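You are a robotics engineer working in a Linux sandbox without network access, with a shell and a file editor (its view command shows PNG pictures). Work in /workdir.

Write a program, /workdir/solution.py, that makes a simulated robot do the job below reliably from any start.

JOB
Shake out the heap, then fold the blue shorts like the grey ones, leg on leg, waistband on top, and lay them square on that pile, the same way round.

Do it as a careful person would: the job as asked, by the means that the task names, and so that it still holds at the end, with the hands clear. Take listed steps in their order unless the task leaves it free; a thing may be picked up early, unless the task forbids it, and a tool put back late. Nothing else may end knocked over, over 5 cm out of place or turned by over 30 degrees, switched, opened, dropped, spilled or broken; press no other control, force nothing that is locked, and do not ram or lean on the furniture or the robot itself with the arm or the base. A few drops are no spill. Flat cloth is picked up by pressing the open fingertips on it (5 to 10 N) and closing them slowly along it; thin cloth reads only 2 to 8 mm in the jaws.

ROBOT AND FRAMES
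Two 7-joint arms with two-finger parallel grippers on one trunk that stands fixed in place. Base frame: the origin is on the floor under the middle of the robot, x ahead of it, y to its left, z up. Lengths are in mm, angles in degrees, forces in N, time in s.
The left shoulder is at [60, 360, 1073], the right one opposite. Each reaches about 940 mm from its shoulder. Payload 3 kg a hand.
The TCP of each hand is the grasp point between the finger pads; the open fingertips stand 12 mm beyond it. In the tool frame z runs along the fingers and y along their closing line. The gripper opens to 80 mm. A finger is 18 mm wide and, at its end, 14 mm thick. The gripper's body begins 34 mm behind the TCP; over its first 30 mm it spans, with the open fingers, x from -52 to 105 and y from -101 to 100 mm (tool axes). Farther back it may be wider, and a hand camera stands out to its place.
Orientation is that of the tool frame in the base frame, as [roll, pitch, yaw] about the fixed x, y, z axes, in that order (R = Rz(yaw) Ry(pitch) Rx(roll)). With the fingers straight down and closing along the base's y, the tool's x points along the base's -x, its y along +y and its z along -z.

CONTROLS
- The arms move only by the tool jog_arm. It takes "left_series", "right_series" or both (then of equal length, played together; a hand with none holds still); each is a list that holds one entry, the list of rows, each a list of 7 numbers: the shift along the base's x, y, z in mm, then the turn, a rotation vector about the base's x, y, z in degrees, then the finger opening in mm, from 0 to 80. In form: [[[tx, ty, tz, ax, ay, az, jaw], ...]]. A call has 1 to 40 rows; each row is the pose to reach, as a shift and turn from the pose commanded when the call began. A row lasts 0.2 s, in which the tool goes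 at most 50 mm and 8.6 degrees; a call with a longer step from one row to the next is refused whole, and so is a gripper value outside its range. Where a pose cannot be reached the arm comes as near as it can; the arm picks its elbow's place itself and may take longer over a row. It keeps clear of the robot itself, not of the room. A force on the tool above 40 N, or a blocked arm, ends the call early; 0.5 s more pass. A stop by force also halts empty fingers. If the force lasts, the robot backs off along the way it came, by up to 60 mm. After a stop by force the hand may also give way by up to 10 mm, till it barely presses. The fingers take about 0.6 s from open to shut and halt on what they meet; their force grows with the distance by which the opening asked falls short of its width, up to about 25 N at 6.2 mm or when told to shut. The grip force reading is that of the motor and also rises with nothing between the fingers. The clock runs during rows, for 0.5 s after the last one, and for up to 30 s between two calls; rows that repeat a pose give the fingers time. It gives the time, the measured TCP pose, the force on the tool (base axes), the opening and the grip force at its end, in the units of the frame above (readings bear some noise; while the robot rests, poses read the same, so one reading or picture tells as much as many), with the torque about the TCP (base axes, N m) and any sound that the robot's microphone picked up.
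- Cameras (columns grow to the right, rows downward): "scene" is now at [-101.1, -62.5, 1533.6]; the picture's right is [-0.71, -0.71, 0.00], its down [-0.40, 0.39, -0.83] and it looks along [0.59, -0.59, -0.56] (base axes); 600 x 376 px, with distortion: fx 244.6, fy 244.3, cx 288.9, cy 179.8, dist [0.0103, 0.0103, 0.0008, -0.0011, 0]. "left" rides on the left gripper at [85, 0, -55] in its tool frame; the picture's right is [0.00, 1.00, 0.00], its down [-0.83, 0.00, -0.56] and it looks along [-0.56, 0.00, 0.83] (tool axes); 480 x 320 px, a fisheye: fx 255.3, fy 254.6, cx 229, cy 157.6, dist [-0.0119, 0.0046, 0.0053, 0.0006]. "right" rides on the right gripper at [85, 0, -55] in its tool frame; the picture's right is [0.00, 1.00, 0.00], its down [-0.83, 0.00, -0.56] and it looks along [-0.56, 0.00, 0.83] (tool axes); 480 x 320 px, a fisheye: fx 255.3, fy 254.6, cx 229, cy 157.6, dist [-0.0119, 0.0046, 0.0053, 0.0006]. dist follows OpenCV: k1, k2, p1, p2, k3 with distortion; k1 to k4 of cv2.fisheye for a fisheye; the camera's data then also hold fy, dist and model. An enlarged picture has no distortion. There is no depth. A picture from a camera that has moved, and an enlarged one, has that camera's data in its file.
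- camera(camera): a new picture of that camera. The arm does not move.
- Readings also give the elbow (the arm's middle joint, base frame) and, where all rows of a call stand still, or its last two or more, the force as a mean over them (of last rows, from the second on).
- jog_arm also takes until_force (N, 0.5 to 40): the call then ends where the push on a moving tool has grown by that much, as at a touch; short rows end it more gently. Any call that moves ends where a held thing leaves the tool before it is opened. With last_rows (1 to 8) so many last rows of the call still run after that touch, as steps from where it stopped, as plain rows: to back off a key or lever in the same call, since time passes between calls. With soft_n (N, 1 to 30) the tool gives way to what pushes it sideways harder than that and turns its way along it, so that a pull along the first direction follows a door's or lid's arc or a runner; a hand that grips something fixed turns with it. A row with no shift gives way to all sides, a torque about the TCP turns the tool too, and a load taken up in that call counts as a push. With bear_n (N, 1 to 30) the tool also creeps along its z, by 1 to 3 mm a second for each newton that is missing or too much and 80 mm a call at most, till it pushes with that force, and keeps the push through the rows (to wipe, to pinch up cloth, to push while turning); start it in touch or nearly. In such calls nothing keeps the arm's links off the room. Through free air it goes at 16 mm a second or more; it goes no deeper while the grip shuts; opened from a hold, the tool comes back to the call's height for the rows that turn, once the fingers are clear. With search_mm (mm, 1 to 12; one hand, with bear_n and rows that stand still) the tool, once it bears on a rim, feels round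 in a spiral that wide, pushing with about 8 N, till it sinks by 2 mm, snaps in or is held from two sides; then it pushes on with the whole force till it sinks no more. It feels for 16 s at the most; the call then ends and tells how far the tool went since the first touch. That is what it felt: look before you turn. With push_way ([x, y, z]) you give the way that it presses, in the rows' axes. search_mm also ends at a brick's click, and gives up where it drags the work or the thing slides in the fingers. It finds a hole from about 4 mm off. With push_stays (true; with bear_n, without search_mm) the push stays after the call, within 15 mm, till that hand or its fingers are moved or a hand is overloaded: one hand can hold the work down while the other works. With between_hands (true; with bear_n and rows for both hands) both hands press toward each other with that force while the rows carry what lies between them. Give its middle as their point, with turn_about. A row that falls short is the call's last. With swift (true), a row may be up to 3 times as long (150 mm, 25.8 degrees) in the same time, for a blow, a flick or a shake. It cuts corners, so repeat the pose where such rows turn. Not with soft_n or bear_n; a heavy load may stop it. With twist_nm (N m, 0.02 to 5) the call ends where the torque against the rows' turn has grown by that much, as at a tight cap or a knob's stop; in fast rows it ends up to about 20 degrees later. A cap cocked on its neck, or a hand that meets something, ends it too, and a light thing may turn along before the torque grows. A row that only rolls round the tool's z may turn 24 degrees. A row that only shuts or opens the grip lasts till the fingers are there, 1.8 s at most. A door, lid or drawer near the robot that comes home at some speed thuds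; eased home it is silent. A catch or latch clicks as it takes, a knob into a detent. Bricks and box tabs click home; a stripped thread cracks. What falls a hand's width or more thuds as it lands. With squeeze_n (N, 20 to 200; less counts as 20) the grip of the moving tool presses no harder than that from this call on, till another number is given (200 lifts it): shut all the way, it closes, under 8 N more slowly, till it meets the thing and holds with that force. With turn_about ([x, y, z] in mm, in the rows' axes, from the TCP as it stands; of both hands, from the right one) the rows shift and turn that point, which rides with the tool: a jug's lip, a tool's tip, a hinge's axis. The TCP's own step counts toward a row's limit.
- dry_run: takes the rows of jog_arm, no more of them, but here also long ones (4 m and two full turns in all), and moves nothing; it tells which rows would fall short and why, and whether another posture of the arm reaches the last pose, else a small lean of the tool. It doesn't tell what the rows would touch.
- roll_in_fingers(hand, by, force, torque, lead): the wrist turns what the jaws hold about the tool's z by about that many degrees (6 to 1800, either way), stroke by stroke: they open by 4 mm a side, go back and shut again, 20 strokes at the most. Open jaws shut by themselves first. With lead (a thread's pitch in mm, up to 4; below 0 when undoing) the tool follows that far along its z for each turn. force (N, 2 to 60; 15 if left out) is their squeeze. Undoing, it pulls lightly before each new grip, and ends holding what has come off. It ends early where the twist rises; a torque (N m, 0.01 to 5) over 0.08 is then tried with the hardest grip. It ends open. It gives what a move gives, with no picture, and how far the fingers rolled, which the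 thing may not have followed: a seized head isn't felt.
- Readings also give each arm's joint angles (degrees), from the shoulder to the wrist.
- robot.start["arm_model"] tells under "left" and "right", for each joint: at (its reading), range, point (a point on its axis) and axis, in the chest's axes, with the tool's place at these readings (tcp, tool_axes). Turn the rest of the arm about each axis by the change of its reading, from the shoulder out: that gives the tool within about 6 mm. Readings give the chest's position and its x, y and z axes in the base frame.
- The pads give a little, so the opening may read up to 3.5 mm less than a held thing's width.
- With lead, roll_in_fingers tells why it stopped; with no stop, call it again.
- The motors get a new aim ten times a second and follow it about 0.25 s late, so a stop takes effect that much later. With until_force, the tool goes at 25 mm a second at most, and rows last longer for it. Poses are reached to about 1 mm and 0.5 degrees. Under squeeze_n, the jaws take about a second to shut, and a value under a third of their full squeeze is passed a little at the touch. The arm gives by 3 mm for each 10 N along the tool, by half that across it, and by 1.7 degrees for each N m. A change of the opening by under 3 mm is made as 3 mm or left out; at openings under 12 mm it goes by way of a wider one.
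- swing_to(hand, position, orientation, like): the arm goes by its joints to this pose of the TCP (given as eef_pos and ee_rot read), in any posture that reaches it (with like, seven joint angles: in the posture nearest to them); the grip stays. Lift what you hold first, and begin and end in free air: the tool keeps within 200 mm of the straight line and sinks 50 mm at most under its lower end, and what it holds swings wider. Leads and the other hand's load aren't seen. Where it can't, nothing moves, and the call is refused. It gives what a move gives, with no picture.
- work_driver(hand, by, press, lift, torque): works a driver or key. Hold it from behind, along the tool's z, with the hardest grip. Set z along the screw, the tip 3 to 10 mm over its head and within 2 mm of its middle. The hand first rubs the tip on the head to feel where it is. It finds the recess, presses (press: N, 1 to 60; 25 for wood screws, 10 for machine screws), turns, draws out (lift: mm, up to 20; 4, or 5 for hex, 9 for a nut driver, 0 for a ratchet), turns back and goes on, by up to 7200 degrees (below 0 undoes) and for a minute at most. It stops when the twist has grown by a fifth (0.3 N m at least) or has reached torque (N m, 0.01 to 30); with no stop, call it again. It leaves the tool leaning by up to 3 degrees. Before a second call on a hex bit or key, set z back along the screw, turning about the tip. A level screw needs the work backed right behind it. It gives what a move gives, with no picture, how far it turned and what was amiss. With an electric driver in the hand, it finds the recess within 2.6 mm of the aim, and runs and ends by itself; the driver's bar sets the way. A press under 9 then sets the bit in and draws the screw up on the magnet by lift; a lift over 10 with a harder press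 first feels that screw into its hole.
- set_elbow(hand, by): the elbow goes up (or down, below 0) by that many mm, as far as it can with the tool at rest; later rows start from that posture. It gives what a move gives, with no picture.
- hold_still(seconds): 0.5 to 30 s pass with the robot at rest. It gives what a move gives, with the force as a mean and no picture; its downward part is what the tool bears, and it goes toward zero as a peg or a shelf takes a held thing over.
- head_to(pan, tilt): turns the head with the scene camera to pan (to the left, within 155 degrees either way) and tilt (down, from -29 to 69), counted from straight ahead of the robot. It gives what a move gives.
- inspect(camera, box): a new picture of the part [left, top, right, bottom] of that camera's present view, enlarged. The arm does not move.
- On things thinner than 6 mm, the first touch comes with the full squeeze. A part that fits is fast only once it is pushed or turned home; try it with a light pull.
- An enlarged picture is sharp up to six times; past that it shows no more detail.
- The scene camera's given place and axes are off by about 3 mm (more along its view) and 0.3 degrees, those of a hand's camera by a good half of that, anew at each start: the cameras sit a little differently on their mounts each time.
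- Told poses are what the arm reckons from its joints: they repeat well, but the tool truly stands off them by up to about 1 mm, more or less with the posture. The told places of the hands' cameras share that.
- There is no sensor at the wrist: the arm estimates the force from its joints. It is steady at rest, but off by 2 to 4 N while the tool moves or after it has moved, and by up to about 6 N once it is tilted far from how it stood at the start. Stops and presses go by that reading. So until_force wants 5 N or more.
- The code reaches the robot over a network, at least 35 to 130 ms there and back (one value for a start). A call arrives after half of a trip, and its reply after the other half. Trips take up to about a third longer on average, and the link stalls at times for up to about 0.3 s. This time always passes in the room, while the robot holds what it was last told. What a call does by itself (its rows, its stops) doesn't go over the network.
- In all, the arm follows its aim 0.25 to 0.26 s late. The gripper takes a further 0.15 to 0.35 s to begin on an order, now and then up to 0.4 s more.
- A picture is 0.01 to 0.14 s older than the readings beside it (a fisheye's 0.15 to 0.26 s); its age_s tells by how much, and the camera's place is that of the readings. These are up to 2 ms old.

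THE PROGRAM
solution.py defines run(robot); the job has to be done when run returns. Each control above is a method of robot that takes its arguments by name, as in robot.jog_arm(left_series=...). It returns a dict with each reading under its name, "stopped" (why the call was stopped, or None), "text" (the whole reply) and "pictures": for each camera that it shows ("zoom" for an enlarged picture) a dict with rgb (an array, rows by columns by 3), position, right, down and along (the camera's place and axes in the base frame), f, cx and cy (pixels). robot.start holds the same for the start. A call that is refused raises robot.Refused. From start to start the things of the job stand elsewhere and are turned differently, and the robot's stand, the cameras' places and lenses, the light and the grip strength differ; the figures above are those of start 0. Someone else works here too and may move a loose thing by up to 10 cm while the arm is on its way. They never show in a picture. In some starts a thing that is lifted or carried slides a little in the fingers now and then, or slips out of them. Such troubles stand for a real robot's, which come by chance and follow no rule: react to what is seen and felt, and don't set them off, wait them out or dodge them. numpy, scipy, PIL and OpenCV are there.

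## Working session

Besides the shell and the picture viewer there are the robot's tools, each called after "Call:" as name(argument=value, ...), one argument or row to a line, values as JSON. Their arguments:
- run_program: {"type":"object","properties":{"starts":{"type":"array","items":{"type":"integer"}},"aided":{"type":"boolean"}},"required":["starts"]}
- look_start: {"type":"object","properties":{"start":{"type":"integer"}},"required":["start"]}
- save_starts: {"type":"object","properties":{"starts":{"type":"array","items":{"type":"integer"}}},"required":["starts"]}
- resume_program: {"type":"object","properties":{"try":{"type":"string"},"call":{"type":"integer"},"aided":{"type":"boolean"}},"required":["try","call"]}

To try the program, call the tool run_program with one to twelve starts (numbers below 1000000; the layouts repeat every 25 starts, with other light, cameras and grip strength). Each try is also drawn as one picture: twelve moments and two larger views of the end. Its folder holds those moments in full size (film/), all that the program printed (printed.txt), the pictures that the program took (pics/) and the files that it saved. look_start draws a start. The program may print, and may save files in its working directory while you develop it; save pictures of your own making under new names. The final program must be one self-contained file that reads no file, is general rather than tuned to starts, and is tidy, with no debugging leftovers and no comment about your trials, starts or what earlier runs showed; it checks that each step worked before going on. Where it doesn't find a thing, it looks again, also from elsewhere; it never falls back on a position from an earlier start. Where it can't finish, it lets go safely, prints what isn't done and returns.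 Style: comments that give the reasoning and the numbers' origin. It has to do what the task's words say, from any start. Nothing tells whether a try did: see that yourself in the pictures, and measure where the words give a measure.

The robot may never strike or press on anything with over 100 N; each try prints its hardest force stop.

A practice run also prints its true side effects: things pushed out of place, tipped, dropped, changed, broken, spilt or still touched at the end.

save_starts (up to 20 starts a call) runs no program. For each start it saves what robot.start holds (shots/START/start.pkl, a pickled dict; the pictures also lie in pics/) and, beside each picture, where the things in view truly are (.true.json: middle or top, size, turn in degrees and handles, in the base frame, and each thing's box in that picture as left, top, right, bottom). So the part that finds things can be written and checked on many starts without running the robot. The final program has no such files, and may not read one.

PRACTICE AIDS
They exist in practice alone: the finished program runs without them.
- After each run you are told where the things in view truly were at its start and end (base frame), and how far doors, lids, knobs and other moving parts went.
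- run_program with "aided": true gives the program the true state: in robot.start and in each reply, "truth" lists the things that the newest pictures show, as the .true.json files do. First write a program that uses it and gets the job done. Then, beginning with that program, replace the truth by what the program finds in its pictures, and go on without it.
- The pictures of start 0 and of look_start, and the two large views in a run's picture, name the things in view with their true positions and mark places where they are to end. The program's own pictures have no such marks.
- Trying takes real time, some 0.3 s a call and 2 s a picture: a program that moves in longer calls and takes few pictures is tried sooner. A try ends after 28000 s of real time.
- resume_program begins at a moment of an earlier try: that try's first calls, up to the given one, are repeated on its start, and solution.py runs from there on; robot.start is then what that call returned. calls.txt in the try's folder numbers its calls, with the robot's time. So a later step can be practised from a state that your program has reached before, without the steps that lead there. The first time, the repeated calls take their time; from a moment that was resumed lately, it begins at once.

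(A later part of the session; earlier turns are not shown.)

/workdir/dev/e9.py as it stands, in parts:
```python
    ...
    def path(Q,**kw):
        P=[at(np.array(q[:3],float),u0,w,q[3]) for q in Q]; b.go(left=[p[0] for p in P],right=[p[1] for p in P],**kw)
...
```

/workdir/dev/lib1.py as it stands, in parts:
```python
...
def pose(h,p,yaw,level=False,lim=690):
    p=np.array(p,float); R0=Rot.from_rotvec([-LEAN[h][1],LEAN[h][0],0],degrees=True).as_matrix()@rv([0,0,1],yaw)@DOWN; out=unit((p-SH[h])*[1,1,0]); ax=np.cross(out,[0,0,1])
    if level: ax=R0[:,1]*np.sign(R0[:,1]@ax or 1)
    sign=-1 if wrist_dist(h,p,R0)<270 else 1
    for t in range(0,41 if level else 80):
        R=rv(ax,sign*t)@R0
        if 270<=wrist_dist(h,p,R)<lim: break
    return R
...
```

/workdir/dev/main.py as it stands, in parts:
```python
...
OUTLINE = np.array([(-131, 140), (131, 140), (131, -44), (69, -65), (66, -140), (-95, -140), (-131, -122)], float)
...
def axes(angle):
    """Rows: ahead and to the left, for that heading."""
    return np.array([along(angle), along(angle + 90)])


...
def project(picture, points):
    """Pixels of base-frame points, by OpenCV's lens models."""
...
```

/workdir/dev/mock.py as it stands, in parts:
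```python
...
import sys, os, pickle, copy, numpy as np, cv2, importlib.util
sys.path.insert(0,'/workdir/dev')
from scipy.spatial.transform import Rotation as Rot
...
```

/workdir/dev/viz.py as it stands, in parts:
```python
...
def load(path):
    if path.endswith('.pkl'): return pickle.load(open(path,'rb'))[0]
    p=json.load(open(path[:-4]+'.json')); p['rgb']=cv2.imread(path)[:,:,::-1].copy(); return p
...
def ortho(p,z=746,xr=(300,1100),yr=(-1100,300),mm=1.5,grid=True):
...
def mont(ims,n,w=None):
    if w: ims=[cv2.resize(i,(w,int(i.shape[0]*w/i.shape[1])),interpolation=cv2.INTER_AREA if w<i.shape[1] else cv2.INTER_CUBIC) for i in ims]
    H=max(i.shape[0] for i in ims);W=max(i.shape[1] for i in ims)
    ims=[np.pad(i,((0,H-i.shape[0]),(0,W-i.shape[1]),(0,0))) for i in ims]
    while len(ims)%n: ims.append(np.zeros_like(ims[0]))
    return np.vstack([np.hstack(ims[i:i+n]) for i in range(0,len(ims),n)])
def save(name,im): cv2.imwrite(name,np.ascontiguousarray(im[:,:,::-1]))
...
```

Call:
run_program(
  starts=[37,38,39,40,41,42,43,44,45,46,47,48],
)

```text
start 37: the program ran to its end; ended at 306 s after 127 calls; force stops 0; side effects: none; picture: runs/032_start37/film.png
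truly, at the start (base frame, mm): blue shorts middle [632.0, -355.0, 778.0], its own corners (two of the hem, then the upper outer ends) [[583.0, -344.0, 746.0], [589.0, -461.0, 746.0], [697.0, -476.0, 748.0], [724.0, -326.0, 748.0]], the middle of its top edge [652.0, -431.0, 746.0], 18% lying open
truly, at the end (base frame, mm): blue shorts middle [592.0, -806.0, 786.0], its own corners (two of the hem, then the upper outer ends) [[687.0, -959.0, 791.0], [693.0, -904.0, 778.0], [720.0, -877.0, 798.0], [735.0, -875.0, 784.0]], the middle of its top edge [745.0, -702.0, 791.0], 31% lying open; folded grey shorts middle [612.0, -821.0, 769.0], turned -89.0 degrees; folded grey shorts middle [606.0, -826.0, 753.0], turned -92.0 degrees
hanging from one hand: 535 mm long
hanging from one hand: 705 mm long
two corners held: 583 mm apart, hanging 507 mm deep, 339 mm wide at the bottom, lowest 70 mm off the middle
far edge: 354 mm wide, bulging by 5 mm
waistband held: 335 mm between the hands
laid out: the waistband is 368 mm wide
the upper leg ends 62 mm short of the waistband: drawing it back
folded waistband: 156 mm wide
folded: 278 mm long, 304 mm wide, 0 cm2 of the outline bare
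folded shorts at [ 612.9 -101.7   29.9], pile at [ 612.  -808.4   -0.5]
on the pile: edges out by [11. 14.  1.  6.] mm (near, right, far, left), 1 cm2 of the pile bare, 0 cm2 of it showing beside
done: the shorts lie folded on the pile

start 38: the program ran to its end; ended at 493 s after 185 calls; force stops 0; side effects: none; picture: runs/032_start38/film.png
truly, at the start (base frame, mm): blue shorts middle [632.0, -355.0, 778.0], its own corners (two of the hem, then the upper outer ends) [[583.0, -344.0, 746.0], [589.0, -461.0, 746.0], [697.0, -476.0, 748.0], [724.0, -326.0, 748.0]], the middle of its top edge [652.0, -431.0, 746.0], 18% lying open; folded grey shorts middle [625.0, -859.0, 769.0], turned -92.0 degrees
truly, at the end (base frame, mm): blue shorts middle [619.0, -839.0, 787.0], its own corners (two of the hem, then the upper outer ends) [[695.0, -1000.0, 780.0], [712.0, -954.0, 782.0], [749.0, -890.0, 806.0], [766.0, -897.0, 785.0]], the middle of its top edge [773.0, -728.0, 786.0], 31% lying open; folded grey shorts middle [625.0, -860.0, 769.0], turned -92.0 degrees; folded grey shorts middle [619.0, -865.0, 753.0], turned -95.0 degrees
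hanging from one hand: 535 mm long
hanging from one hand: 705 mm long
trouble: the right hand has lost the cloth
hanging from one hand: 441 mm long
hanging from one hand: 705 mm long
two corners held: 629 mm apart, hanging 387 mm deep, 258 mm wide at the bottom, lowest 148 mm off the middle
two corners held: 681 mm apart, hanging 474 mm deep, 393 mm wide at the bottom, lowest -166 mm off the middle
far edge: 356 mm wide, bulging by 2 mm
waistband held: 332 mm between the hands
laid out: the waistband is 354 mm wide
folded waistband: 152 mm wide
folded: 276 mm long, 299 mm wide, 0 cm2 of the outline bare
folded shorts at [ 617.3 -120.2   24.8], pile at [ 625.7 -848.    -3.6]
on the pile: edges out by [ 1. 17. 10.  8.] mm (near, right, far, left), 0 cm2 of the pile bare, 3 cm2 of it showing beside
done: the shorts lie folded on the pile

start 39: the program ran to its end; ended at 371 s after 156 calls; force stops 0; side effects: none; picture: runs/032_start39/film.png
truly, at the start (base frame, mm): blue shorts middle [632.0, -355.0, 778.0], its own corners (two of the hem, then the upper outer ends) [[583.0, -344.0, 746.0], [589.0, -461.0, 746.0], [697.0, -476.0, 748.0], [724.0, -326.0, 748.0]], the middle of its top edge [652.0, -431.0, 746.0], 18% lying open
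truly, at the end (base frame, mm): blue shorts middle [585.0, -840.0, 787.0], its own corners (two of the hem, then the upper outer ends) [[673.0, -958.0, 784.0], [664.0, -984.0, 778.0], [740.0, -885.0, 774.0], [720.0, -896.0, 792.0]], the middle of its top edge [719.0, -717.0, 802.0], 30% lying open; folded grey shorts middle [591.0, -862.0, 769.0], turned -90.0 degrees; folded grey shorts middle [585.0, -868.0, 753.0], turned -92.0 degrees
hanging from one hand: 535 mm long
hanging from one hand: 705 mm long
two corners held: 520 mm apart, hanging 318 mm deep, 357 mm wide at the bottom, lowest -101 mm off the middle
hanging from one hand: 705 mm long
hanging from one hand: 651 mm long
two corners held: 655 mm apart, hanging 417 mm deep, 291 mm wide at the bottom, lowest 9 mm off the middle
far edge: 366 mm wide, bulging by 0 mm
waistband held: 339 mm between the hands
laid out: the waistband is 364 mm wide
folded waistband: 168 mm wide
folded: 267 mm long, 291 mm wide, 0 cm2 of the outline bare
folded shorts at [ 619.3 -130.4   27.5], pile at [ 592.1 -851.3   -0.8]
on the pile: edges out by [-1.  5. 14.  4.] mm (near, right, far, left), 0 cm2 of the pile bare, 0 cm2 of it showing beside
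done: the shorts lie folded on the pile

start 40: the program ran to its end; ended at 943 s after 373 calls; force stops 0; side effects: none; picture: runs/032_start40/film.png
truly, at the start (base frame, mm): blue shorts middle [632.0, -355.0, 778.0], its own corners (two of the hem, then the upper outer ends) [[583.0, -344.0, 746.0], [589.0, -461.0, 746.0], [697.0, -476.0, 748.0], [724.0, -326.0, 748.0]], the middle of its top edge [652.0, -431.0, 746.0], 18% lying open; folded grey shorts middle [603.0, -800.0, 769.0], turned -87.0 degrees
truly, at the end (base frame, mm): blue shorts middle [633.0, -138.0, 778.0], its own corners (two of the hem, then the upper outer ends) [[624.0, -252.0, 771.0], [637.0, -168.0, 756.0], [648.0, -106.0, 754.0], [657.0, -195.0, 778.0]], the middle of its top edge [713.0, -32.0, 747.0], 17% lying open; folded grey shorts middle [603.0, -801.0, 769.0], turned -87.0 degrees; folded grey shorts middle [598.0, -807.0, 753.0], turned -90.0 degrees
hanging from one hand: 535 mm long
hanging from one hand: 690 mm long
two corners held: 514 mm apart, hanging 339 mm deep, 249 mm wide at the bottom, lowest -55 mm off the middle
hanging from one hand: 705 mm long
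hanging from one hand: 570 mm long
two corners held: 491 mm apart, hanging 258 mm deep, 366 mm wide at the bottom, lowest -54 mm off the middle
hanging from one hand: 621 mm long
hanging from one hand: 705 mm long
two corners held: 642 mm apart, hanging 414 mm deep, 312 mm wide at the bottom, lowest 76 mm off the middle
far edge: 358 mm wide, bulging by 4 mm
waistband held: 344 mm between the hands
laid out: the waistband is 366 mm wide
the upper leg ends 39 mm short of the waistband: drawing it back
folded waistband: 186 mm wide
folded: 256 mm long, 310 mm wide, 0 cm2 of the outline bare
folded shorts at [ 595.7 -102.2   29.2], pile at [ 599.4 -786.9    1.9]
on the pile: edges out by [ 2.  8. 14. 21.] mm (near, right, far, left), 0 cm2 of the pile bare, 0 cm2 of it showing beside
hanging from one hand: 387 mm long
hanging from one hand: 516 mm long
hanging from one hand: 546 mm long
hanging from one hand: 633 mm long
two corners held: 624 mm apart, hanging 411 mm deep, 393 mm wide at the bottom, lowest -83 mm off the middle
far edge: 346 mm wide, bulging by 3 mm
waistband held: 340 mm between the hands
laid out: the waistband is 364 mm wide
folded waistband: 181 mm wide
folded: 275 mm long, 348 mm wide, 1 cm2 of the outline bare
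folded waistband: 193 mm wide
folded: 329 mm long, 298 mm wide, 2 cm2 of the outline bare
folded waistband: 199 mm wide
folded: 289 mm long, 315 mm wide, 2 cm2 of the outline bare
folded shorts at [ 613.2 -131.    27.6], pile at [ 599.9 -786.9    1.9]
trouble: the right arm fell short of [ 516. -874.  807.   91.   20.    0.]
not done: the shorts are not laid square on the pile

start 41: the program ran to its end; ended at 330 s after 131 calls; force stops 0; side effects: none; picture: runs/032_start41/film.png
truly, at the start (base frame, mm): blue shorts middle [632.0, -355.0, 778.0], its own corners (two of the hem, then the upper outer ends) [[583.0, -344.0, 746.0], [589.0, -461.0, 746.0], [697.0, -476.0, 748.0], [724.0, -326.0, 748.0]], the middle of its top edge [652.0, -431.0, 746.0], 18% lying open
truly, at the end (base frame, mm): blue shorts middle [590.0, -722.0, 786.0], its own corners (two of the hem, then the upper outer ends) [[667.0, -883.0, 788.0], [663.0, -859.0, 791.0], [729.0, -787.0, 787.0], [736.0, -750.0, 778.0]], the middle of its top edge [742.0, -611.0, 796.0], 31% lying open; folded grey shorts middle [604.0, -740.0, 769.0], turned -91.0 degrees; folded grey shorts middle [598.0, -745.0, 753.0], turned -94.0 degrees
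hanging from one hand: 535 mm long
hanging from one hand: 705 mm long
two corners held: 655 mm apart, hanging 402 mm deep, 291 mm wide at the bottom, lowest -149 mm off the middle
far edge: 352 mm wide, bulging by 6 mm
waistband held: 335 mm between the hands
laid out: the waistband is 364 mm wide
the upper leg ends 41 mm short of the waistband: drawing it back
the upper leg ends 79 mm short of the waistband: drawing it back
folded waistband: 178 mm wide
folded: 268 mm long, 297 mm wide, 0 cm2 of the outline bare
folded shorts at [ 625.7 -130.1   29.7], pile at [ 603.5 -730.7   -2.4]
on the pile: edges out by [ 6. 14.  1.  2.] mm (near, right, far, left), 0 cm2 of the pile bare, 0 cm2 of it showing beside
done: the shorts lie folded on the pile

start 42: the program ran to its end; ended at 431 s after 193 calls; force stops 0; side effects: none; picture: runs/032_start42/film.png
truly, at the start (base frame, mm): blue shorts middle [632.0, -355.0, 778.0], its own corners (two of the hem, then the upper outer ends) [[583.0, -344.0, 746.0], [589.0, -461.0, 746.0], [697.0, -476.0, 748.0], [724.0, -326.0, 748.0]], the middle of its top edge [652.0, -431.0, 746.0], 18% lying open
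truly, at the end (base frame, mm): blue shorts middle [649.0, -668.0, 786.0], its own corners (two of the hem, then the upper outer ends) [[781.0, -787.0, 791.0], [761.0, -806.0, 779.0], [802.0, -694.0, 799.0], [801.0, -671.0, 779.0]], the middle of its top edge [756.0, -515.0, 798.0], 31% lying open; folded grey shorts middle [669.0, -692.0, 769.0], turned -79.0 degrees; folded grey shorts middle [665.0, -699.0, 753.0], turned -82.0 degrees
hanging from one hand: 535 mm long
hanging from one hand: 657 mm long
two corners held: 511 mm apart, hanging 255 mm deep, 183 mm wide at the bottom, lowest 110 mm off the middle
hanging from one hand: 654 mm long
hanging from one hand: 624 mm long
two corners held: 604 mm apart, hanging 453 mm deep, 171 mm wide at the bottom, lowest -7 mm off the middle
hanging from one hand: 684 mm long
hanging from one hand: 705 mm long
two corners held: 647 mm apart, hanging 480 mm deep, 303 mm wide at the bottom, lowest 27 mm off the middle
far edge: 368 mm wide, bulging by 2 mm
waistband held: 350 mm between the hands
laid out: the waistband is 374 mm wide
the upper leg ends 50 mm short of the waistband: drawing it back
folded waistband: 176 mm wide
folded: 267 mm long, 293 mm wide, 0 cm2 of the outline bare
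folded shorts at [ 619.7 -124.5   29.3], pile at [ 666.9 -681.     9.8]
on the pile: edges out by [10. 10. -0. 14.] mm (near, right, far, left), 0 cm2 of the pile bare, 0 cm2 of it showing beside
done: the shorts lie folded on the pile

start 43: the program ran to its end; ended at 822 s after 347 calls; force stops 0; side effects: none; picture: runs/032_start43/film.png
truly, at the start (base frame, mm): blue shorts middle [632.0, -355.0, 778.0], its own corners (two of the hem, then the upper outer ends) [[583.0, -344.0, 746.0], [589.0, -461.0, 746.0], [697.0, -476.0, 748.0], [724.0, -326.0, 748.0]], the middle of its top edge [652.0, -431.0, 746.0], 18% lying open; folded grey shorts middle [600.0, -745.0, 769.0], turned -88.0 degrees; folded grey shorts middle [595.0, -751.0, 753.0], turned -91.0 degrees
truly, at the end (base frame, mm): blue shorts middle [615.0, -63.0, 755.0], its own corners (two of the hem, then the upper outer ends) [[697.0, -244.0, 746.0], [744.0, -204.0, 748.0], [738.0, 73.0, 747.0], [737.0, 62.0, 756.0]], the middle of its top edge [601.0, 137.0, 686.0], 35% lying open; folded grey shorts middle [600.0, -745.0, 769.0], turned -88.0 degrees; folded grey shorts middle [595.0, -751.0, 753.0], turned -91.0 degrees
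hanging from one hand: 531 mm long
hanging from one hand: 675 mm long
two corners held: 590 mm apart, hanging 354 mm deep, 204 mm wide at the bottom, lowest -60 mm off the middle
hanging from one hand: 705 mm long
hanging from one hand: 645 mm long
two corners held: 613 mm apart, hanging 348 mm deep, 264 mm wide at the bottom, lowest 117 mm off the middle
far edge: 544 mm wide, bulging by 3 mm
two corners held: 725 mm apart, hanging 504 mm deep, 426 mm wide at the bottom, lowest 11 mm off the middle
far edge: 365 mm wide, bulging by 3 mm
waistband held: 344 mm between the hands
laid out: the waistband is 364 mm wide
folded waistband: 158 mm wide
folded: 267 mm long, 290 mm wide, 0 cm2 of the outline bare
folded waistband: 177 mm wide
folded: 276 mm long, 329 mm wide, 3 cm2 of the outline bare
folded waistband: 182 mm wide
folded: 282 mm long, 392 mm wide, 46 cm2 of the outline bare
trouble: the folded shorts do not have the pile's size and shape
hanging from one hand: 267 mm long
hanging from one hand: 468 mm long
hanging from one hand: 690 mm long
two corners held: 667 mm apart, hanging 414 mm deep, 291 mm wide at the bottom, lowest -28 mm off the middle
far edge: 354 mm wide, bulging by 10 mm
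waistband held: 333 mm between the hands
laid out: the waistband is 366 mm wide
folded waistband: 164 mm wide
folded: 268 mm long, 281 mm wide, 0 cm2 of the outline bare
folded waistband: 182 mm wide
folded: 303 mm long, 363 mm wide, 16 cm2 of the outline bare
folded waistband: 51 mm wide
trouble: the folded waistband is 51 mm wide
not done: the shorts are not folded or laid on the pile

start 44: the program ran to its end; ended at 331 s after 136 calls; force stops 0; side effects: none; picture: runs/032_start44/film.png
truly, at the start (base frame, mm): blue shorts middle [632.0, -355.0, 778.0], its own corners (two of the hem, then the upper outer ends) [[583.0, -344.0, 746.0], [589.0, -461.0, 746.0], [697.0, -476.0, 748.0], [724.0, -326.0, 748.0]], the middle of its top edge [652.0, -431.0, 746.0], 18% lying open; folded grey shorts middle [576.0, -721.0, 769.0], turned -87.0 degrees; folded grey shorts middle [570.0, -728.0, 753.0], turned -90.0 degrees
truly, at the end (base frame, mm): blue shorts middle [559.0, -692.0, 786.0], its own corners (two of the hem, then the upper outer ends) [[670.0, -796.0, 793.0], [618.0, -855.0, 784.0], [716.0, -749.0, 784.0], [706.0, -713.0, 785.0]], the middle of its top edge [703.0, -572.0, 792.0], 33% lying open; folded grey shorts middle [576.0, -722.0, 769.0], turned -87.0 degrees; folded grey shorts middle [570.0, -728.0, 753.0], turned -90.0 degrees
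hanging from one hand: 535 mm long
hanging from one hand: 705 mm long
two corners held: 594 mm apart, hanging 483 mm deep, 321 mm wide at the bottom, lowest 31 mm off the middle
far edge: 366 mm wide, bulging by 4 mm
waistband held: 345 mm between the hands
laid out: the waistband is 366 mm wide
the upper leg ends 51 mm short of the waistband: drawing it back
the upper leg ends 51 mm short of the waistband: drawing it back
folded waistband: 183 mm wide
folded waistband: 180 mm wide
folded: 288 mm long, 311 mm wide, 1 cm2 of the outline bare
folded shorts at [ 622.6 -121.5   26.9], pile at [ 575.3 -708.7    1.8]
on the pile: edges out by [11. 22. 10. 15.] mm (near, right, far, left), 0 cm2 of the pile bare, 0 cm2 of it showing beside
done: the shorts lie folded on the pile

start 45: the program ran to its end; ended at 906 s after 354 calls; force stops 0; side effects: none; picture: runs/032_start45/film.png
truly, at the start (base frame, mm): blue shorts middle [632.0, -355.0, 778.0], its own corners (two of the hem, then the upper outer ends) [[583.0, -344.0, 746.0], [589.0, -461.0, 746.0], [697.0, -476.0, 748.0], [724.0, -326.0, 748.0]], the middle of its top edge [652.0, -431.0, 746.0], 18% lying open; folded grey shorts middle [689.0, -702.0, 769.0], turned -101.0 degrees; folded grey shorts middle [683.0, -707.0, 753.0], turned -103.0 degrees
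truly, at the end (base frame, mm): blue shorts middle [531.0, -242.0, 759.0], its own corners (two of the hem, then the upper outer ends) [[517.0, -5.0, 772.0], [498.0, -387.0, 746.0], [678.0, -369.0, 753.0], [641.0, -370.0, 759.0]], the middle of its top edge [669.0, -255.0, 778.0], 32% lying open; folded grey shorts middle [689.0, -702.0, 769.0], turned -100.0 degrees; folded grey shorts middle [683.0, -707.0, 753.0], turned -103.0 degrees
hanging from one hand: 535 mm long
hanging from one hand: 705 mm long
two corners held: 610 mm apart, hanging 468 mm deep, 324 mm wide at the bottom, lowest 15 mm off the middle
far edge: 366 mm wide, bulging by 2 mm
waistband held: 344 mm between the hands
laid out: the waistband is 370 mm wide
the upper leg ends 70 mm short of the waistband: drawing it back
folded waistband: 187 mm wide
folded: 276 mm long, 344 mm wide, 0 cm2 of the outline bare
folded waistband: 183 mm wide
folded: 300 mm long, 333 mm wide, 0 cm2 of the outline bare
folded waistband: 182 mm wide
folded: 296 mm long, 298 mm wide, 3 cm2 of the outline bare
trouble: the folded shorts do not have the pile's size and shape
hanging from one hand: 195 mm long
hanging from one hand: 468 mm long
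hanging from one hand: 540 mm long
hanging from one hand: 558 mm long
hanging from one hand: 705 mm long
two corners held: 655 mm apart, hanging 384 mm deep, 372 mm wide at the bottom, lowest -35 mm off the middle
far edge: 467 mm wide, bulging by 45 mm
waistband held: 391 mm between the hands
far edge: 458 mm wide, bulging by 1 mm
two corners held: 660 mm apart, hanging 390 mm deep, 129 mm wide at the bottom, lowest -127 mm off the middle
two corners held: 594 mm apart, hanging 426 mm deep, 198 mm wide at the bottom, lowest -105 mm off the middle
two corners held: 629 mm apart, hanging 471 mm deep, 381 mm wide at the bottom, lowest 39 mm off the middle
far edge: 357 mm wide, bulging by 0 mm
waistband held: 341 mm between the hands
laid out: the waistband is 372 mm wide
folded waistband: 90 mm wide
trouble: the folded waistband is 90 mm wide
not done: the shorts are not folded or laid on the pile

start 46: the program ran to its end; ended at 301 s after 127 calls; force stops 0; side effects: none; picture: runs/032_start46/film.png
truly, at the start (base frame, mm): blue shorts middle [632.0, -355.0, 778.0], its own corners (two of the hem, then the upper outer ends) [[583.0, -344.0, 746.0], [589.0, -461.0, 746.0], [697.0, -476.0, 748.0], [724.0, -326.0, 748.0]], the middle of its top edge [652.0, -431.0, 746.0], 18% lying open; folded grey shorts middle [634.0, -696.0, 769.0], turned -87.0 degrees; folded grey shorts middle [628.0, -702.0, 753.0], turned -90.0 degrees
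truly, at the end (base frame, mm): blue shorts middle [623.0, -673.0, 787.0], its own corners (two of the hem, then the upper outer ends) [[721.0, -831.0, 781.0], [711.0, -771.0, 779.0], [753.0, -727.0, 792.0], [765.0, -722.0, 786.0]], the middle of its top edge [762.0, -550.0, 787.0], 30% lying open; folded grey shorts middle [634.0, -696.0, 769.0], turned -87.0 degrees; folded grey shorts middle [628.0, -702.0, 753.0], turned -90.0 degrees
hanging from one hand: 535 mm long
hanging from one hand: 705 mm long
two corners held: 657 mm apart, hanging 483 mm deep, 297 mm wide at the bottom, lowest 46 mm off the middle
far edge: 360 mm wide, bulging by 1 mm
waistband held: 335 mm between the hands
laid out: the waistband is 368 mm wide
the upper leg ends 43 mm short of the waistband: drawing it back
folded waistband: 166 mm wide
folded: 264 mm long, 310 mm wide, 0 cm2 of the outline bare
folded shorts at [ 623.2 -124.9   30. ], pile at [ 632.  -682.7    1.6]
on the pile: edges out by [-5. 10.  1. 10.] mm (near, right, far, left), 0 cm2 of the pile bare, 0 cm2 of it showing beside
done: the shorts lie folded on the pile

start 47: the program ran to its end; ended at 309 s after 126 calls; force stops 0; side effects: none; picture: runs/032_start47/film.png
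truly, at the start (base frame, mm): blue shorts middle [632.0, -355.0, 778.0], its own corners (two of the hem, then the upper outer ends) [[583.0, -344.0, 746.0], [589.0, -461.0, 746.0], [697.0, -476.0, 748.0], [724.0, -326.0, 748.0]], the middle of its top edge [652.0, -431.0, 746.0], 18% lying open; folded grey shorts middle [580.0, -844.0, 769.0], turned -86.0 degrees; folded grey shorts middle [575.0, -851.0, 753.0], turned -89.0 degrees
truly, at the end (base frame, mm): blue shorts middle [565.0, -826.0, 786.0], its own corners (two of the hem, then the upper outer ends) [[642.0, -979.0, 792.0], [608.0, -986.0, 780.0], [719.0, -863.0, 808.0], [727.0, -832.0, 778.0]], the middle of its top edge [718.0, -692.0, 787.0], 32% lying open; folded grey shorts middle [578.0, -846.0, 769.0], turned -86.0 degrees; folded grey shorts middle [575.0, -851.0, 753.0], turned -89.0 degrees
hanging from one hand: 535 mm long
hanging from one hand: 705 mm long
two corners held: 640 mm apart, hanging 399 mm deep, 303 mm wide at the bottom, lowest 5 mm off the middle
far edge: 360 mm wide, bulging by 6 mm
waistband held: 337 mm between the hands
laid out: the waistband is 372 mm wide
the upper leg ends 60 mm short of the waistband: drawing it back
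folded waistband: 177 mm wide
folded: 288 mm long, 310 mm wide, 0 cm2 of the outline bare
folded shorts at [ 628.5 -125.    32.3], pile at [ 577.5 -830.     2.9]
on the pile: edges out by [ 9. 20. 16.  8.] mm (near, right, far, left), 0 cm2 of the pile bare, 0 cm2 of it showing beside
done: the shorts lie folded on the pile

start 48: the program ran to its end; ended at 890 s after 357 calls; force stops 0; side effects: none; picture: runs/032_start48/film.png
truly, at the start (base frame, mm): blue shorts middle [632.0, -355.0, 778.0], its own corners (two of the hem, then the upper outer ends) [[583.0, -344.0, 746.0], [589.0, -461.0, 746.0], [697.0, -476.0, 748.0], [724.0, -326.0, 748.0]], the middle of its top edge [652.0, -431.0, 746.0], 18% lying open
truly, at the end (base frame, mm): blue shorts middle [586.0, -784.0, 784.0], its own corners (two of the hem, then the upper outer ends) [[656.0, -973.0, 789.0], [704.0, -863.0, 783.0], [634.0, -693.0, 770.0], [725.0, -854.0, 766.0]], the middle of its top edge [721.0, -671.0, 784.0], 33% lying open; folded grey shorts middle [579.0, -873.0, 768.0], turned -89.0 degrees; folded grey shorts middle [590.0, -846.0, 753.0], turned -93.0 degrees
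hanging from one hand: 535 mm long
hanging from one hand: 705 mm long
two corners held: 600 mm apart, hanging 417 mm deep, 288 mm wide at the bottom, lowest 29 mm off the middle
far edge: 362 mm wide, bulging by 4 mm
waistband held: 340 mm between the hands
laid out: the waistband is 372 mm wide
the upper leg ends 57 mm short of the waistband: drawing it back
folded waistband: 177 mm wide
folded waistband: 181 mm wide
folded: 279 mm long, 345 mm wide, 0 cm2 of the outline bare
folded waistband: 174 mm wide
folded: 267 mm long, 350 mm wide, 0 cm2 of the outline bare
folded waistband: 178 mm wide
folded: 282 mm long, 342 mm wide, 0 cm2 of the outline bare
trouble: the folded shorts do not have the pile's size and shape
hanging from one hand: 387 mm long
hanging from one hand: 636 mm long
two corners held: 585 mm apart, hanging 357 mm deep, 339 mm wide at the bottom, lowest -6 mm off the middle
far edge: 423 mm wide, bulging by 50 mm
waistband held: 391 mm between the hands
far edge: 118 mm wide, bulging by 79 mm
trouble: the far edge is only 118 mm wide
hanging from one hand: 535 mm long
hanging from one hand: 687 mm long
two corners held: 628 mm apart, hanging 381 mm deep, 309 mm wide at the bottom, lowest -49 mm off the middle
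far edge: 342 mm wide, bulging by 7 mm
waistband held: 336 mm between the hands
laid out: the waistband is 366 mm wide
the upper leg ends 74 mm short of the waistband: drawing it back
the upper leg ends 72 mm short of the waistband: drawing it back
folded waistband: 177 mm wide
folded: 271 mm long, 321 mm wide, 0 cm2 of the outline bare
folded shorts at [ 612.3 -127.9   24.1], pile at [ 594.3 -832.5   -1.6]
on the pile: edges out by [ 7. 25.  2. 34.] mm (near, right, far, left), 0 cm2 of the pile bare, 1 cm2 of it showing beside
not done: the shorts are not laid square on the pile
```

```bash
cd /workdir; ls runs/032_start37 runs/032_start37/film; ls runs/032_start37/pics | grep png | tr '\n' ' '; cat runs/032_start37/pics/002_scene.json | head -c 600; tail -3 runs/032_start37/calls.txt
```

```text
runs/032_start37:
calls.txt
film
film.png
pics
printed.txt
solution.py

runs/032_start37/film:
00_0s.png
01_16s.png
02_36s.png
03_55s.png
04_77s.png
05_98s.png
06_130s.png
07_157s.png
08_186s.png
09_221s.png
10_270s.png
11_306s.png
000_left.png 000_right.png 000_scene.png 002_scene.png 004_zoom.png 007_right.png 018_zoom.png 025_zoom.png 035_zoom.png 038_zoom.png 051_zoom.png 058_zoom.png 080_zoom.png 090_zoom.png 101_zoom.png 102_zoom.png 128_right.png 133_right.png 135_right.png 145_right.png 159_right.png {"position": [-83.2, -21.5, 1521.3], "right": [-0.2576, -0.9662, 0.0], "down": [-0.6473, 0.1726, -0.7425], "along": [0.7174, -0.1913, -0.6699], "f": 249.4, "cx": 288.9, "cy": 179.8, "fy": 249.1, "dist": [0.0103, 0.0103, 0.0008, -0.0011, 0], "model": "radial", "age_s": 0.03}125 301.0 s jog_arm
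126 306.0 s jog_arm
127 306.1 s camera
```

View /workdir/runs/032_start37/film.png

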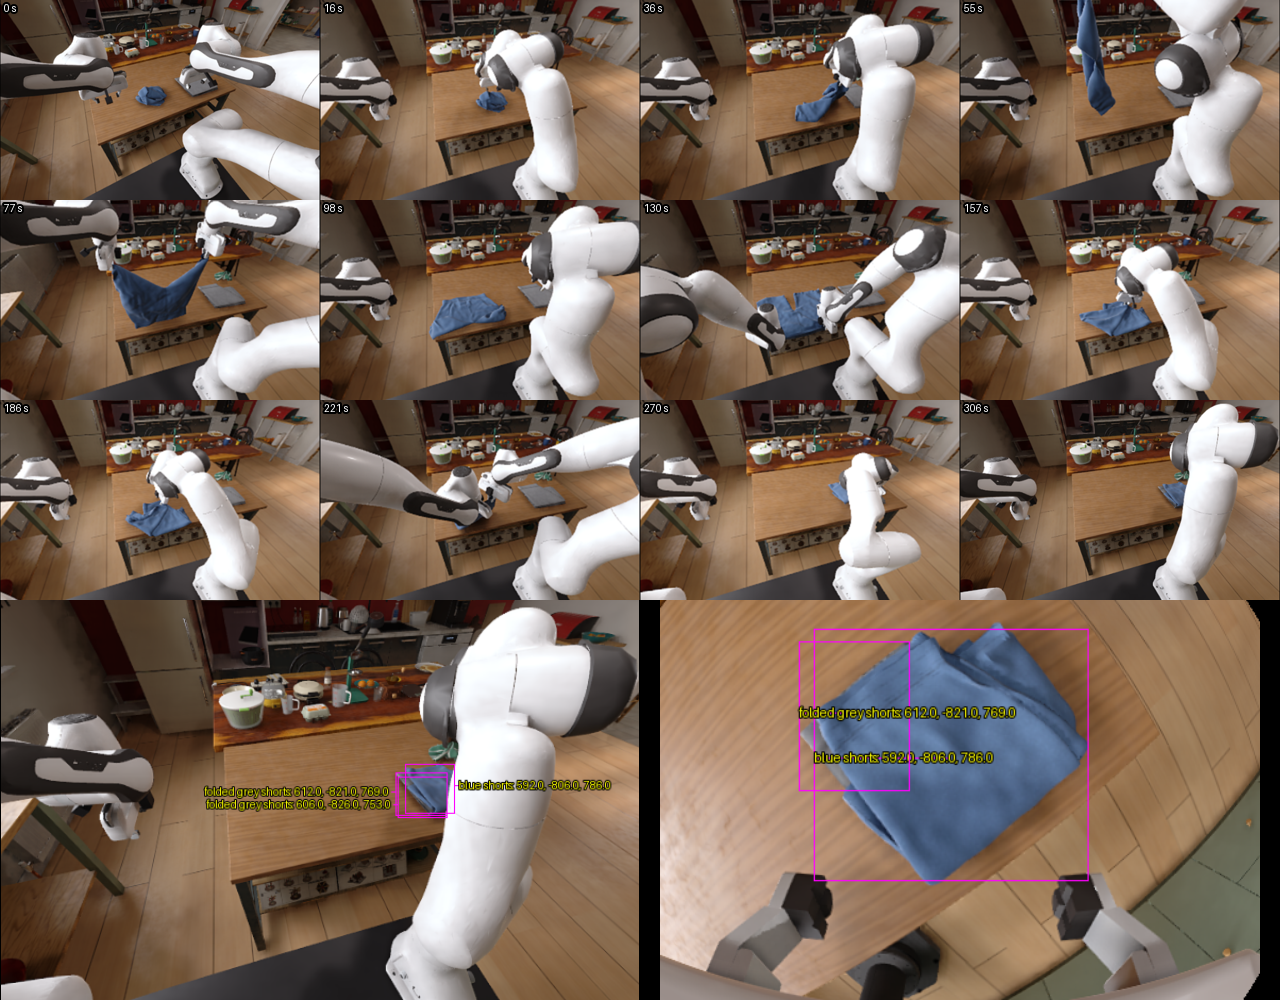

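```bash
cd /workdir; cat > dev/tops.py <<'E'
"""tops.py out glob kind cols W: top views from clean runs. kind: pile|table|last"""
import sys,re; sys.path.insert(0,'/workdir/dev')
from viz import *
import main
ds=[]
for g in sys.argv[2].split(','): ds+=sorted(glob.glob('/workdir/runs/'+g),key=lambda d:[int(x) for x in re.findall(r'\d+',d)])
kind=sys.argv[3]; W=int(sys.argv[5]) if len(sys.argv)>5 else 320; ims=[]
def view(p,pose,z,label,H=220):
    U,V=np.meshgrid(np.linspace(H,-H,W),np.linspace(H,-H,W),indexing='ij')
    xy=np.stack([U,V],-1)@main.axes(pose[2])+pose[:2]
    uv=project(p,np.dstack([xy,np.full_like(U,z)])).astype(np.float32); o=cv2.remap(p['rgb'],uv[...,0],uv[...,1],cv2.INTER_CUBIC)
    cv2.polylines(o,[((H-main.OUTLINE[:,::-1])*W/2/H).astype(np.int32)],True,(255,0,0),1)
    cv2.putText(o,label,(2,W-6),0,.42,(255,255,255),1,cv2.LINE_AA); return o
num=lambda s:np.array([float(x) for x in s[s.rindex('[')+1:s.rindex(']')].split()])
exp=np.r_[main.FOLD_LINE+[127,-35]@main.axes(30),30]
for d in ds:
    L=open(d+'/printed.txt').read().splitlines(); name=d.split('start')[-1]
    R=[(f,load(f)) for f in sorted(glob.glob(d+'/pics/*_right.png'))[1:]]
    if kind=='table':
        T=[(f,p) for f,p in R if np.linalg.norm(np.array(p['position'][:2])-exp[:2])<4]
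        S=[l for l in L if l.startswith('folded: ')]
        for (f,p),l in zip(T,S): ims.append(view(p,exp,755,f"{name} #{f.split('/')[-1][:3]} "+'x'.join(re.findall(r'\d+',l)[:3]),240))
    else:
        piles=[num(l) for l in L if 'pile at' in l]; S=[l for l in L if l.startswith('on the pile')]
        seen=[]
        for pile in piles:
            T=[(f,p) for f,p in R if np.linalg.norm(np.array(p['position'][:2])-pile[:2])<4 and f not in seen][:2]
            seen+=[f for f,p in T]
            for f,p in (T if kind=='pile' else T[-1:]): ims.append(view(p,pile,785,f"{name} #{f.split('/')[-1][:3]}"))
save(sys.argv[1],mont(ims,int(sys.argv[4])))
E
python3 dev/tops.py v1.png '032*' last 4 400; python3 dev/tops.py v2.png '032*' table 6 290
```

```text
(no output)
```

View /workdir/v1.png

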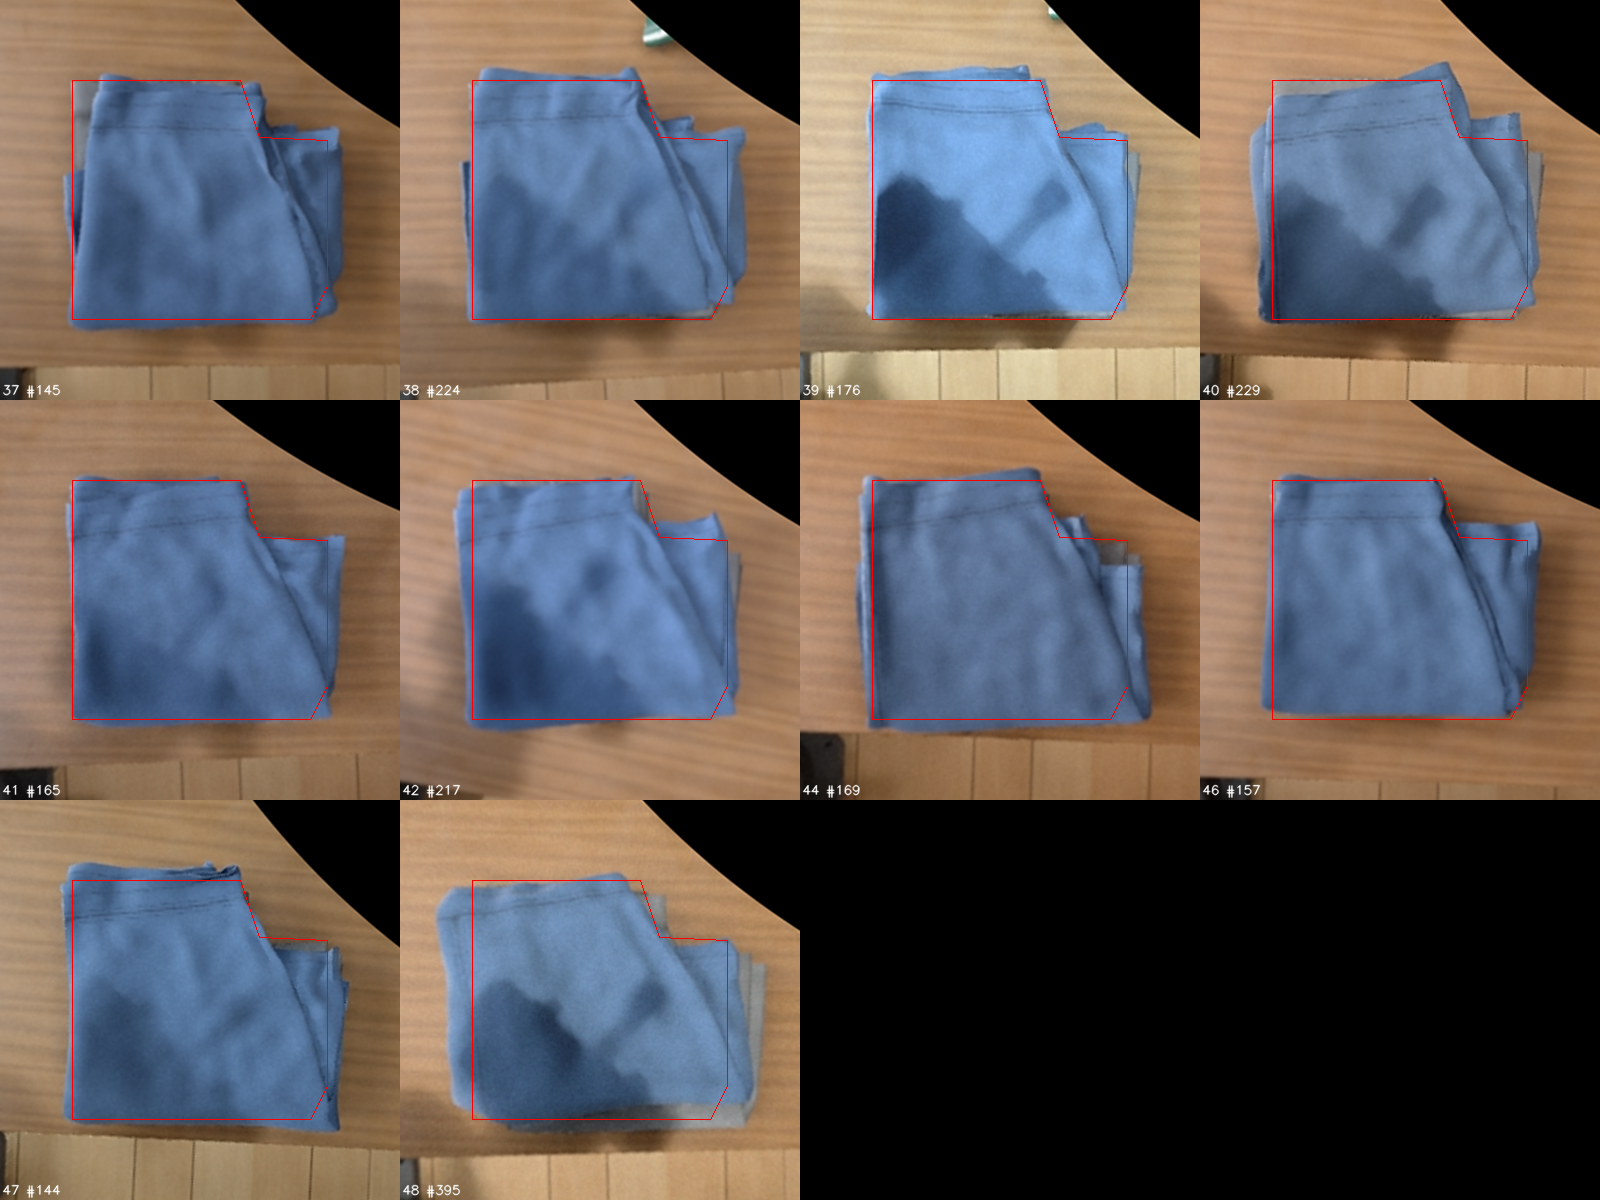

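View /workdir/v2.png

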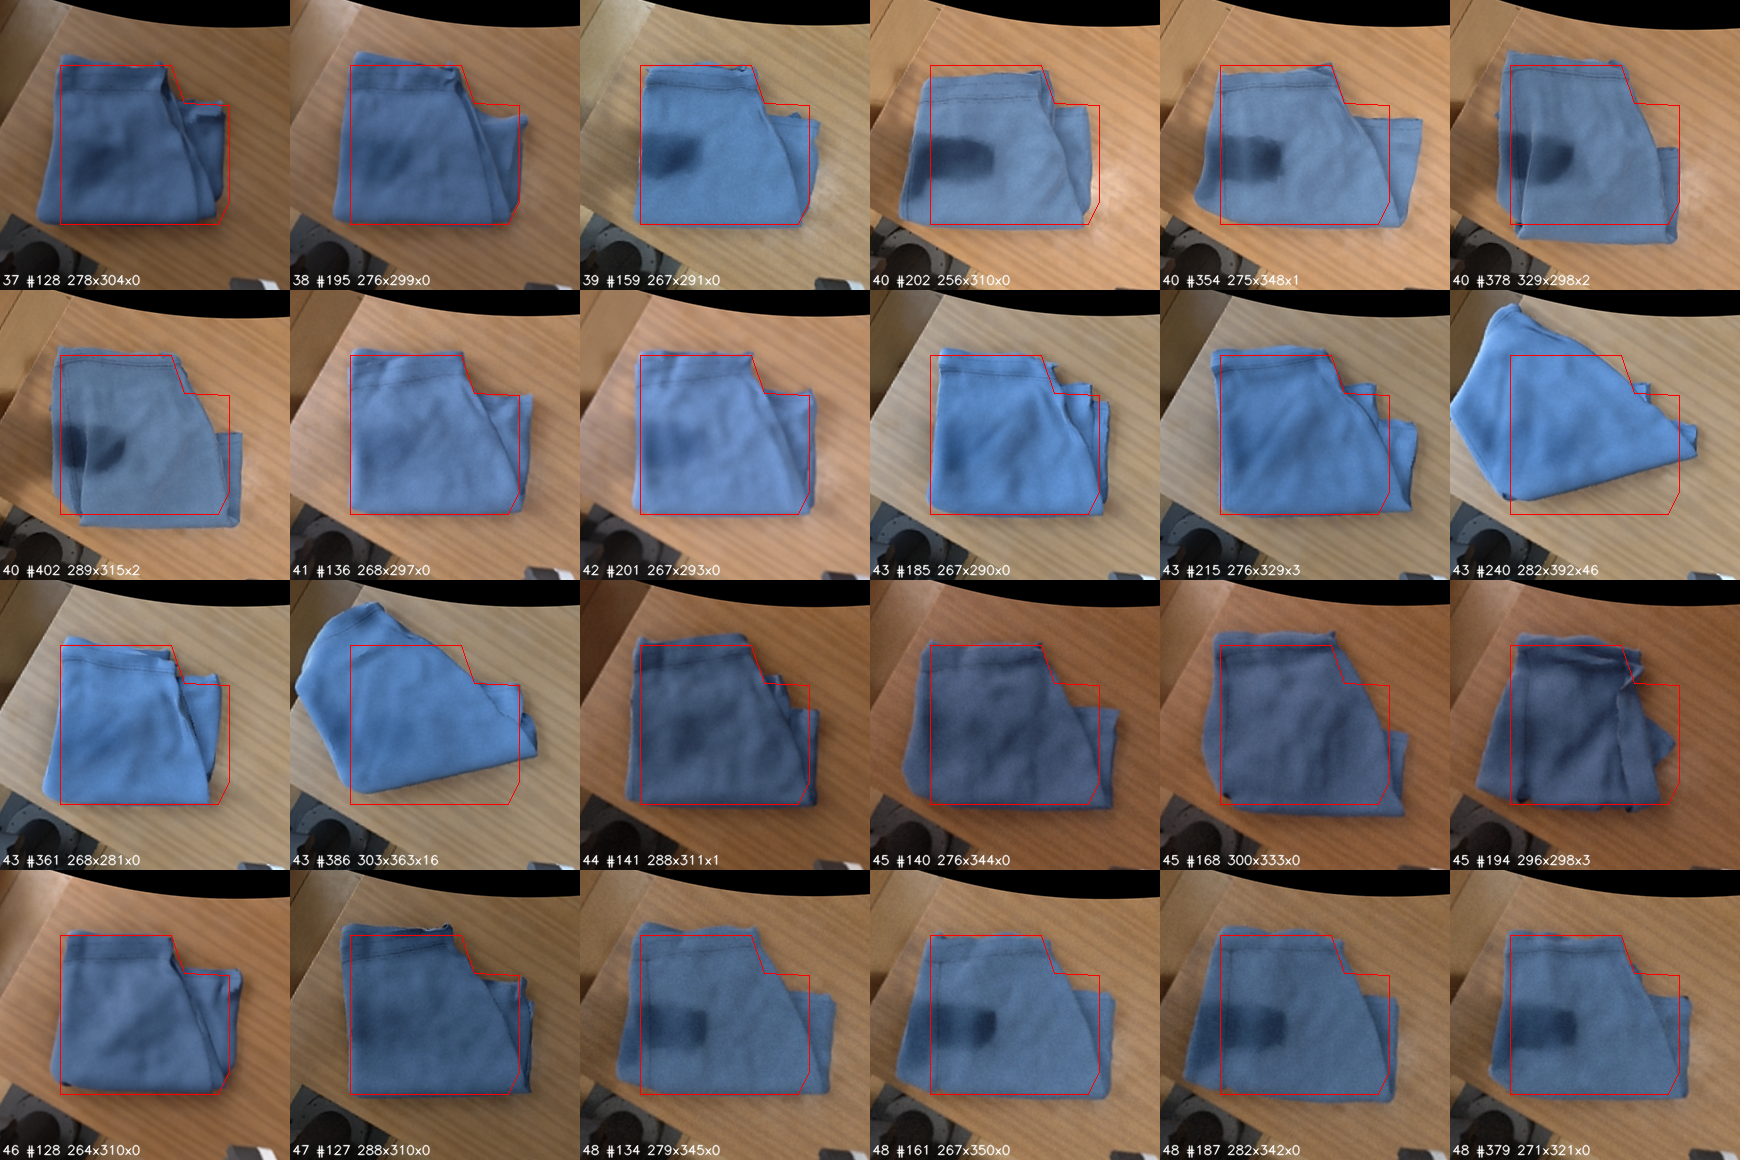

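```bash
cd /workdir; cat > dev/pre.py <<'E'
"""pre.py out glob idxs cols: the head's views before each first cross fold (idx -1 = last before the lift)"""
import sys,re; sys.path.insert(0,'/workdir/dev')
from viz import *
import main
ds=[]
for g in sys.argv[2].split(','): ds+=sorted(glob.glob('/workdir/runs/'+g),key=lambda d:[int(x) for x in re.findall(r'\d+',d)])
exp=np.r_[main.FOLD_LINE+[127,-35]@main.axes(30),30]; ims=[]
for d in ds:
    L=open(d+'/printed.txt').read().splitlines(); name=d.split('start')[-1]
    P=[(f,load(f)) for f in sorted(glob.glob(d+'/pics/*.png'))]
    T=[i for i,(f,p) in enumerate(P) if 'right' in f and np.linalg.norm(np.array(p['position'][:2])-exp[:2])<4]
    S=[k for k,l in enumerate(L) if l.startswith('folded: ')]
    for i,k in zip(T,S):
        j=k-1
        while L[j].startswith(('folded waist','the upper')): j-=1
        if not L[j].startswith('laid out'): continue
        nb=sum(l.startswith('folded waist') for l in L[j:k]); nu=sum(l.startswith('the upper') for l in L[j:k]); nu=min(nu+1,2)
        pick={'laid':i-nb-nu-1,'fold':i-nb-nu,'band':i-1}
        for w in sys.argv[3].split(','):
            f,p=P[pick[w]]; o=ortho(p,750,(340,760),(-420,200),1.5,False)
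            cv2.putText(o,f"{name} #{f.split('/')[-1][:3]} "+'x'.join(re.findall(r'\d+',L[k])[:2]),(2,14),0,.5,(255,255,255),1,cv2.LINE_AA); ims.append(o)
save(sys.argv[1],mont(ims,int(sys.argv[4])))
E
python3 dev/pre.py v1.png '032*' band 4;python3 dev/pre.py v2.png '032*' laid 4
```

```text
(no output)
```

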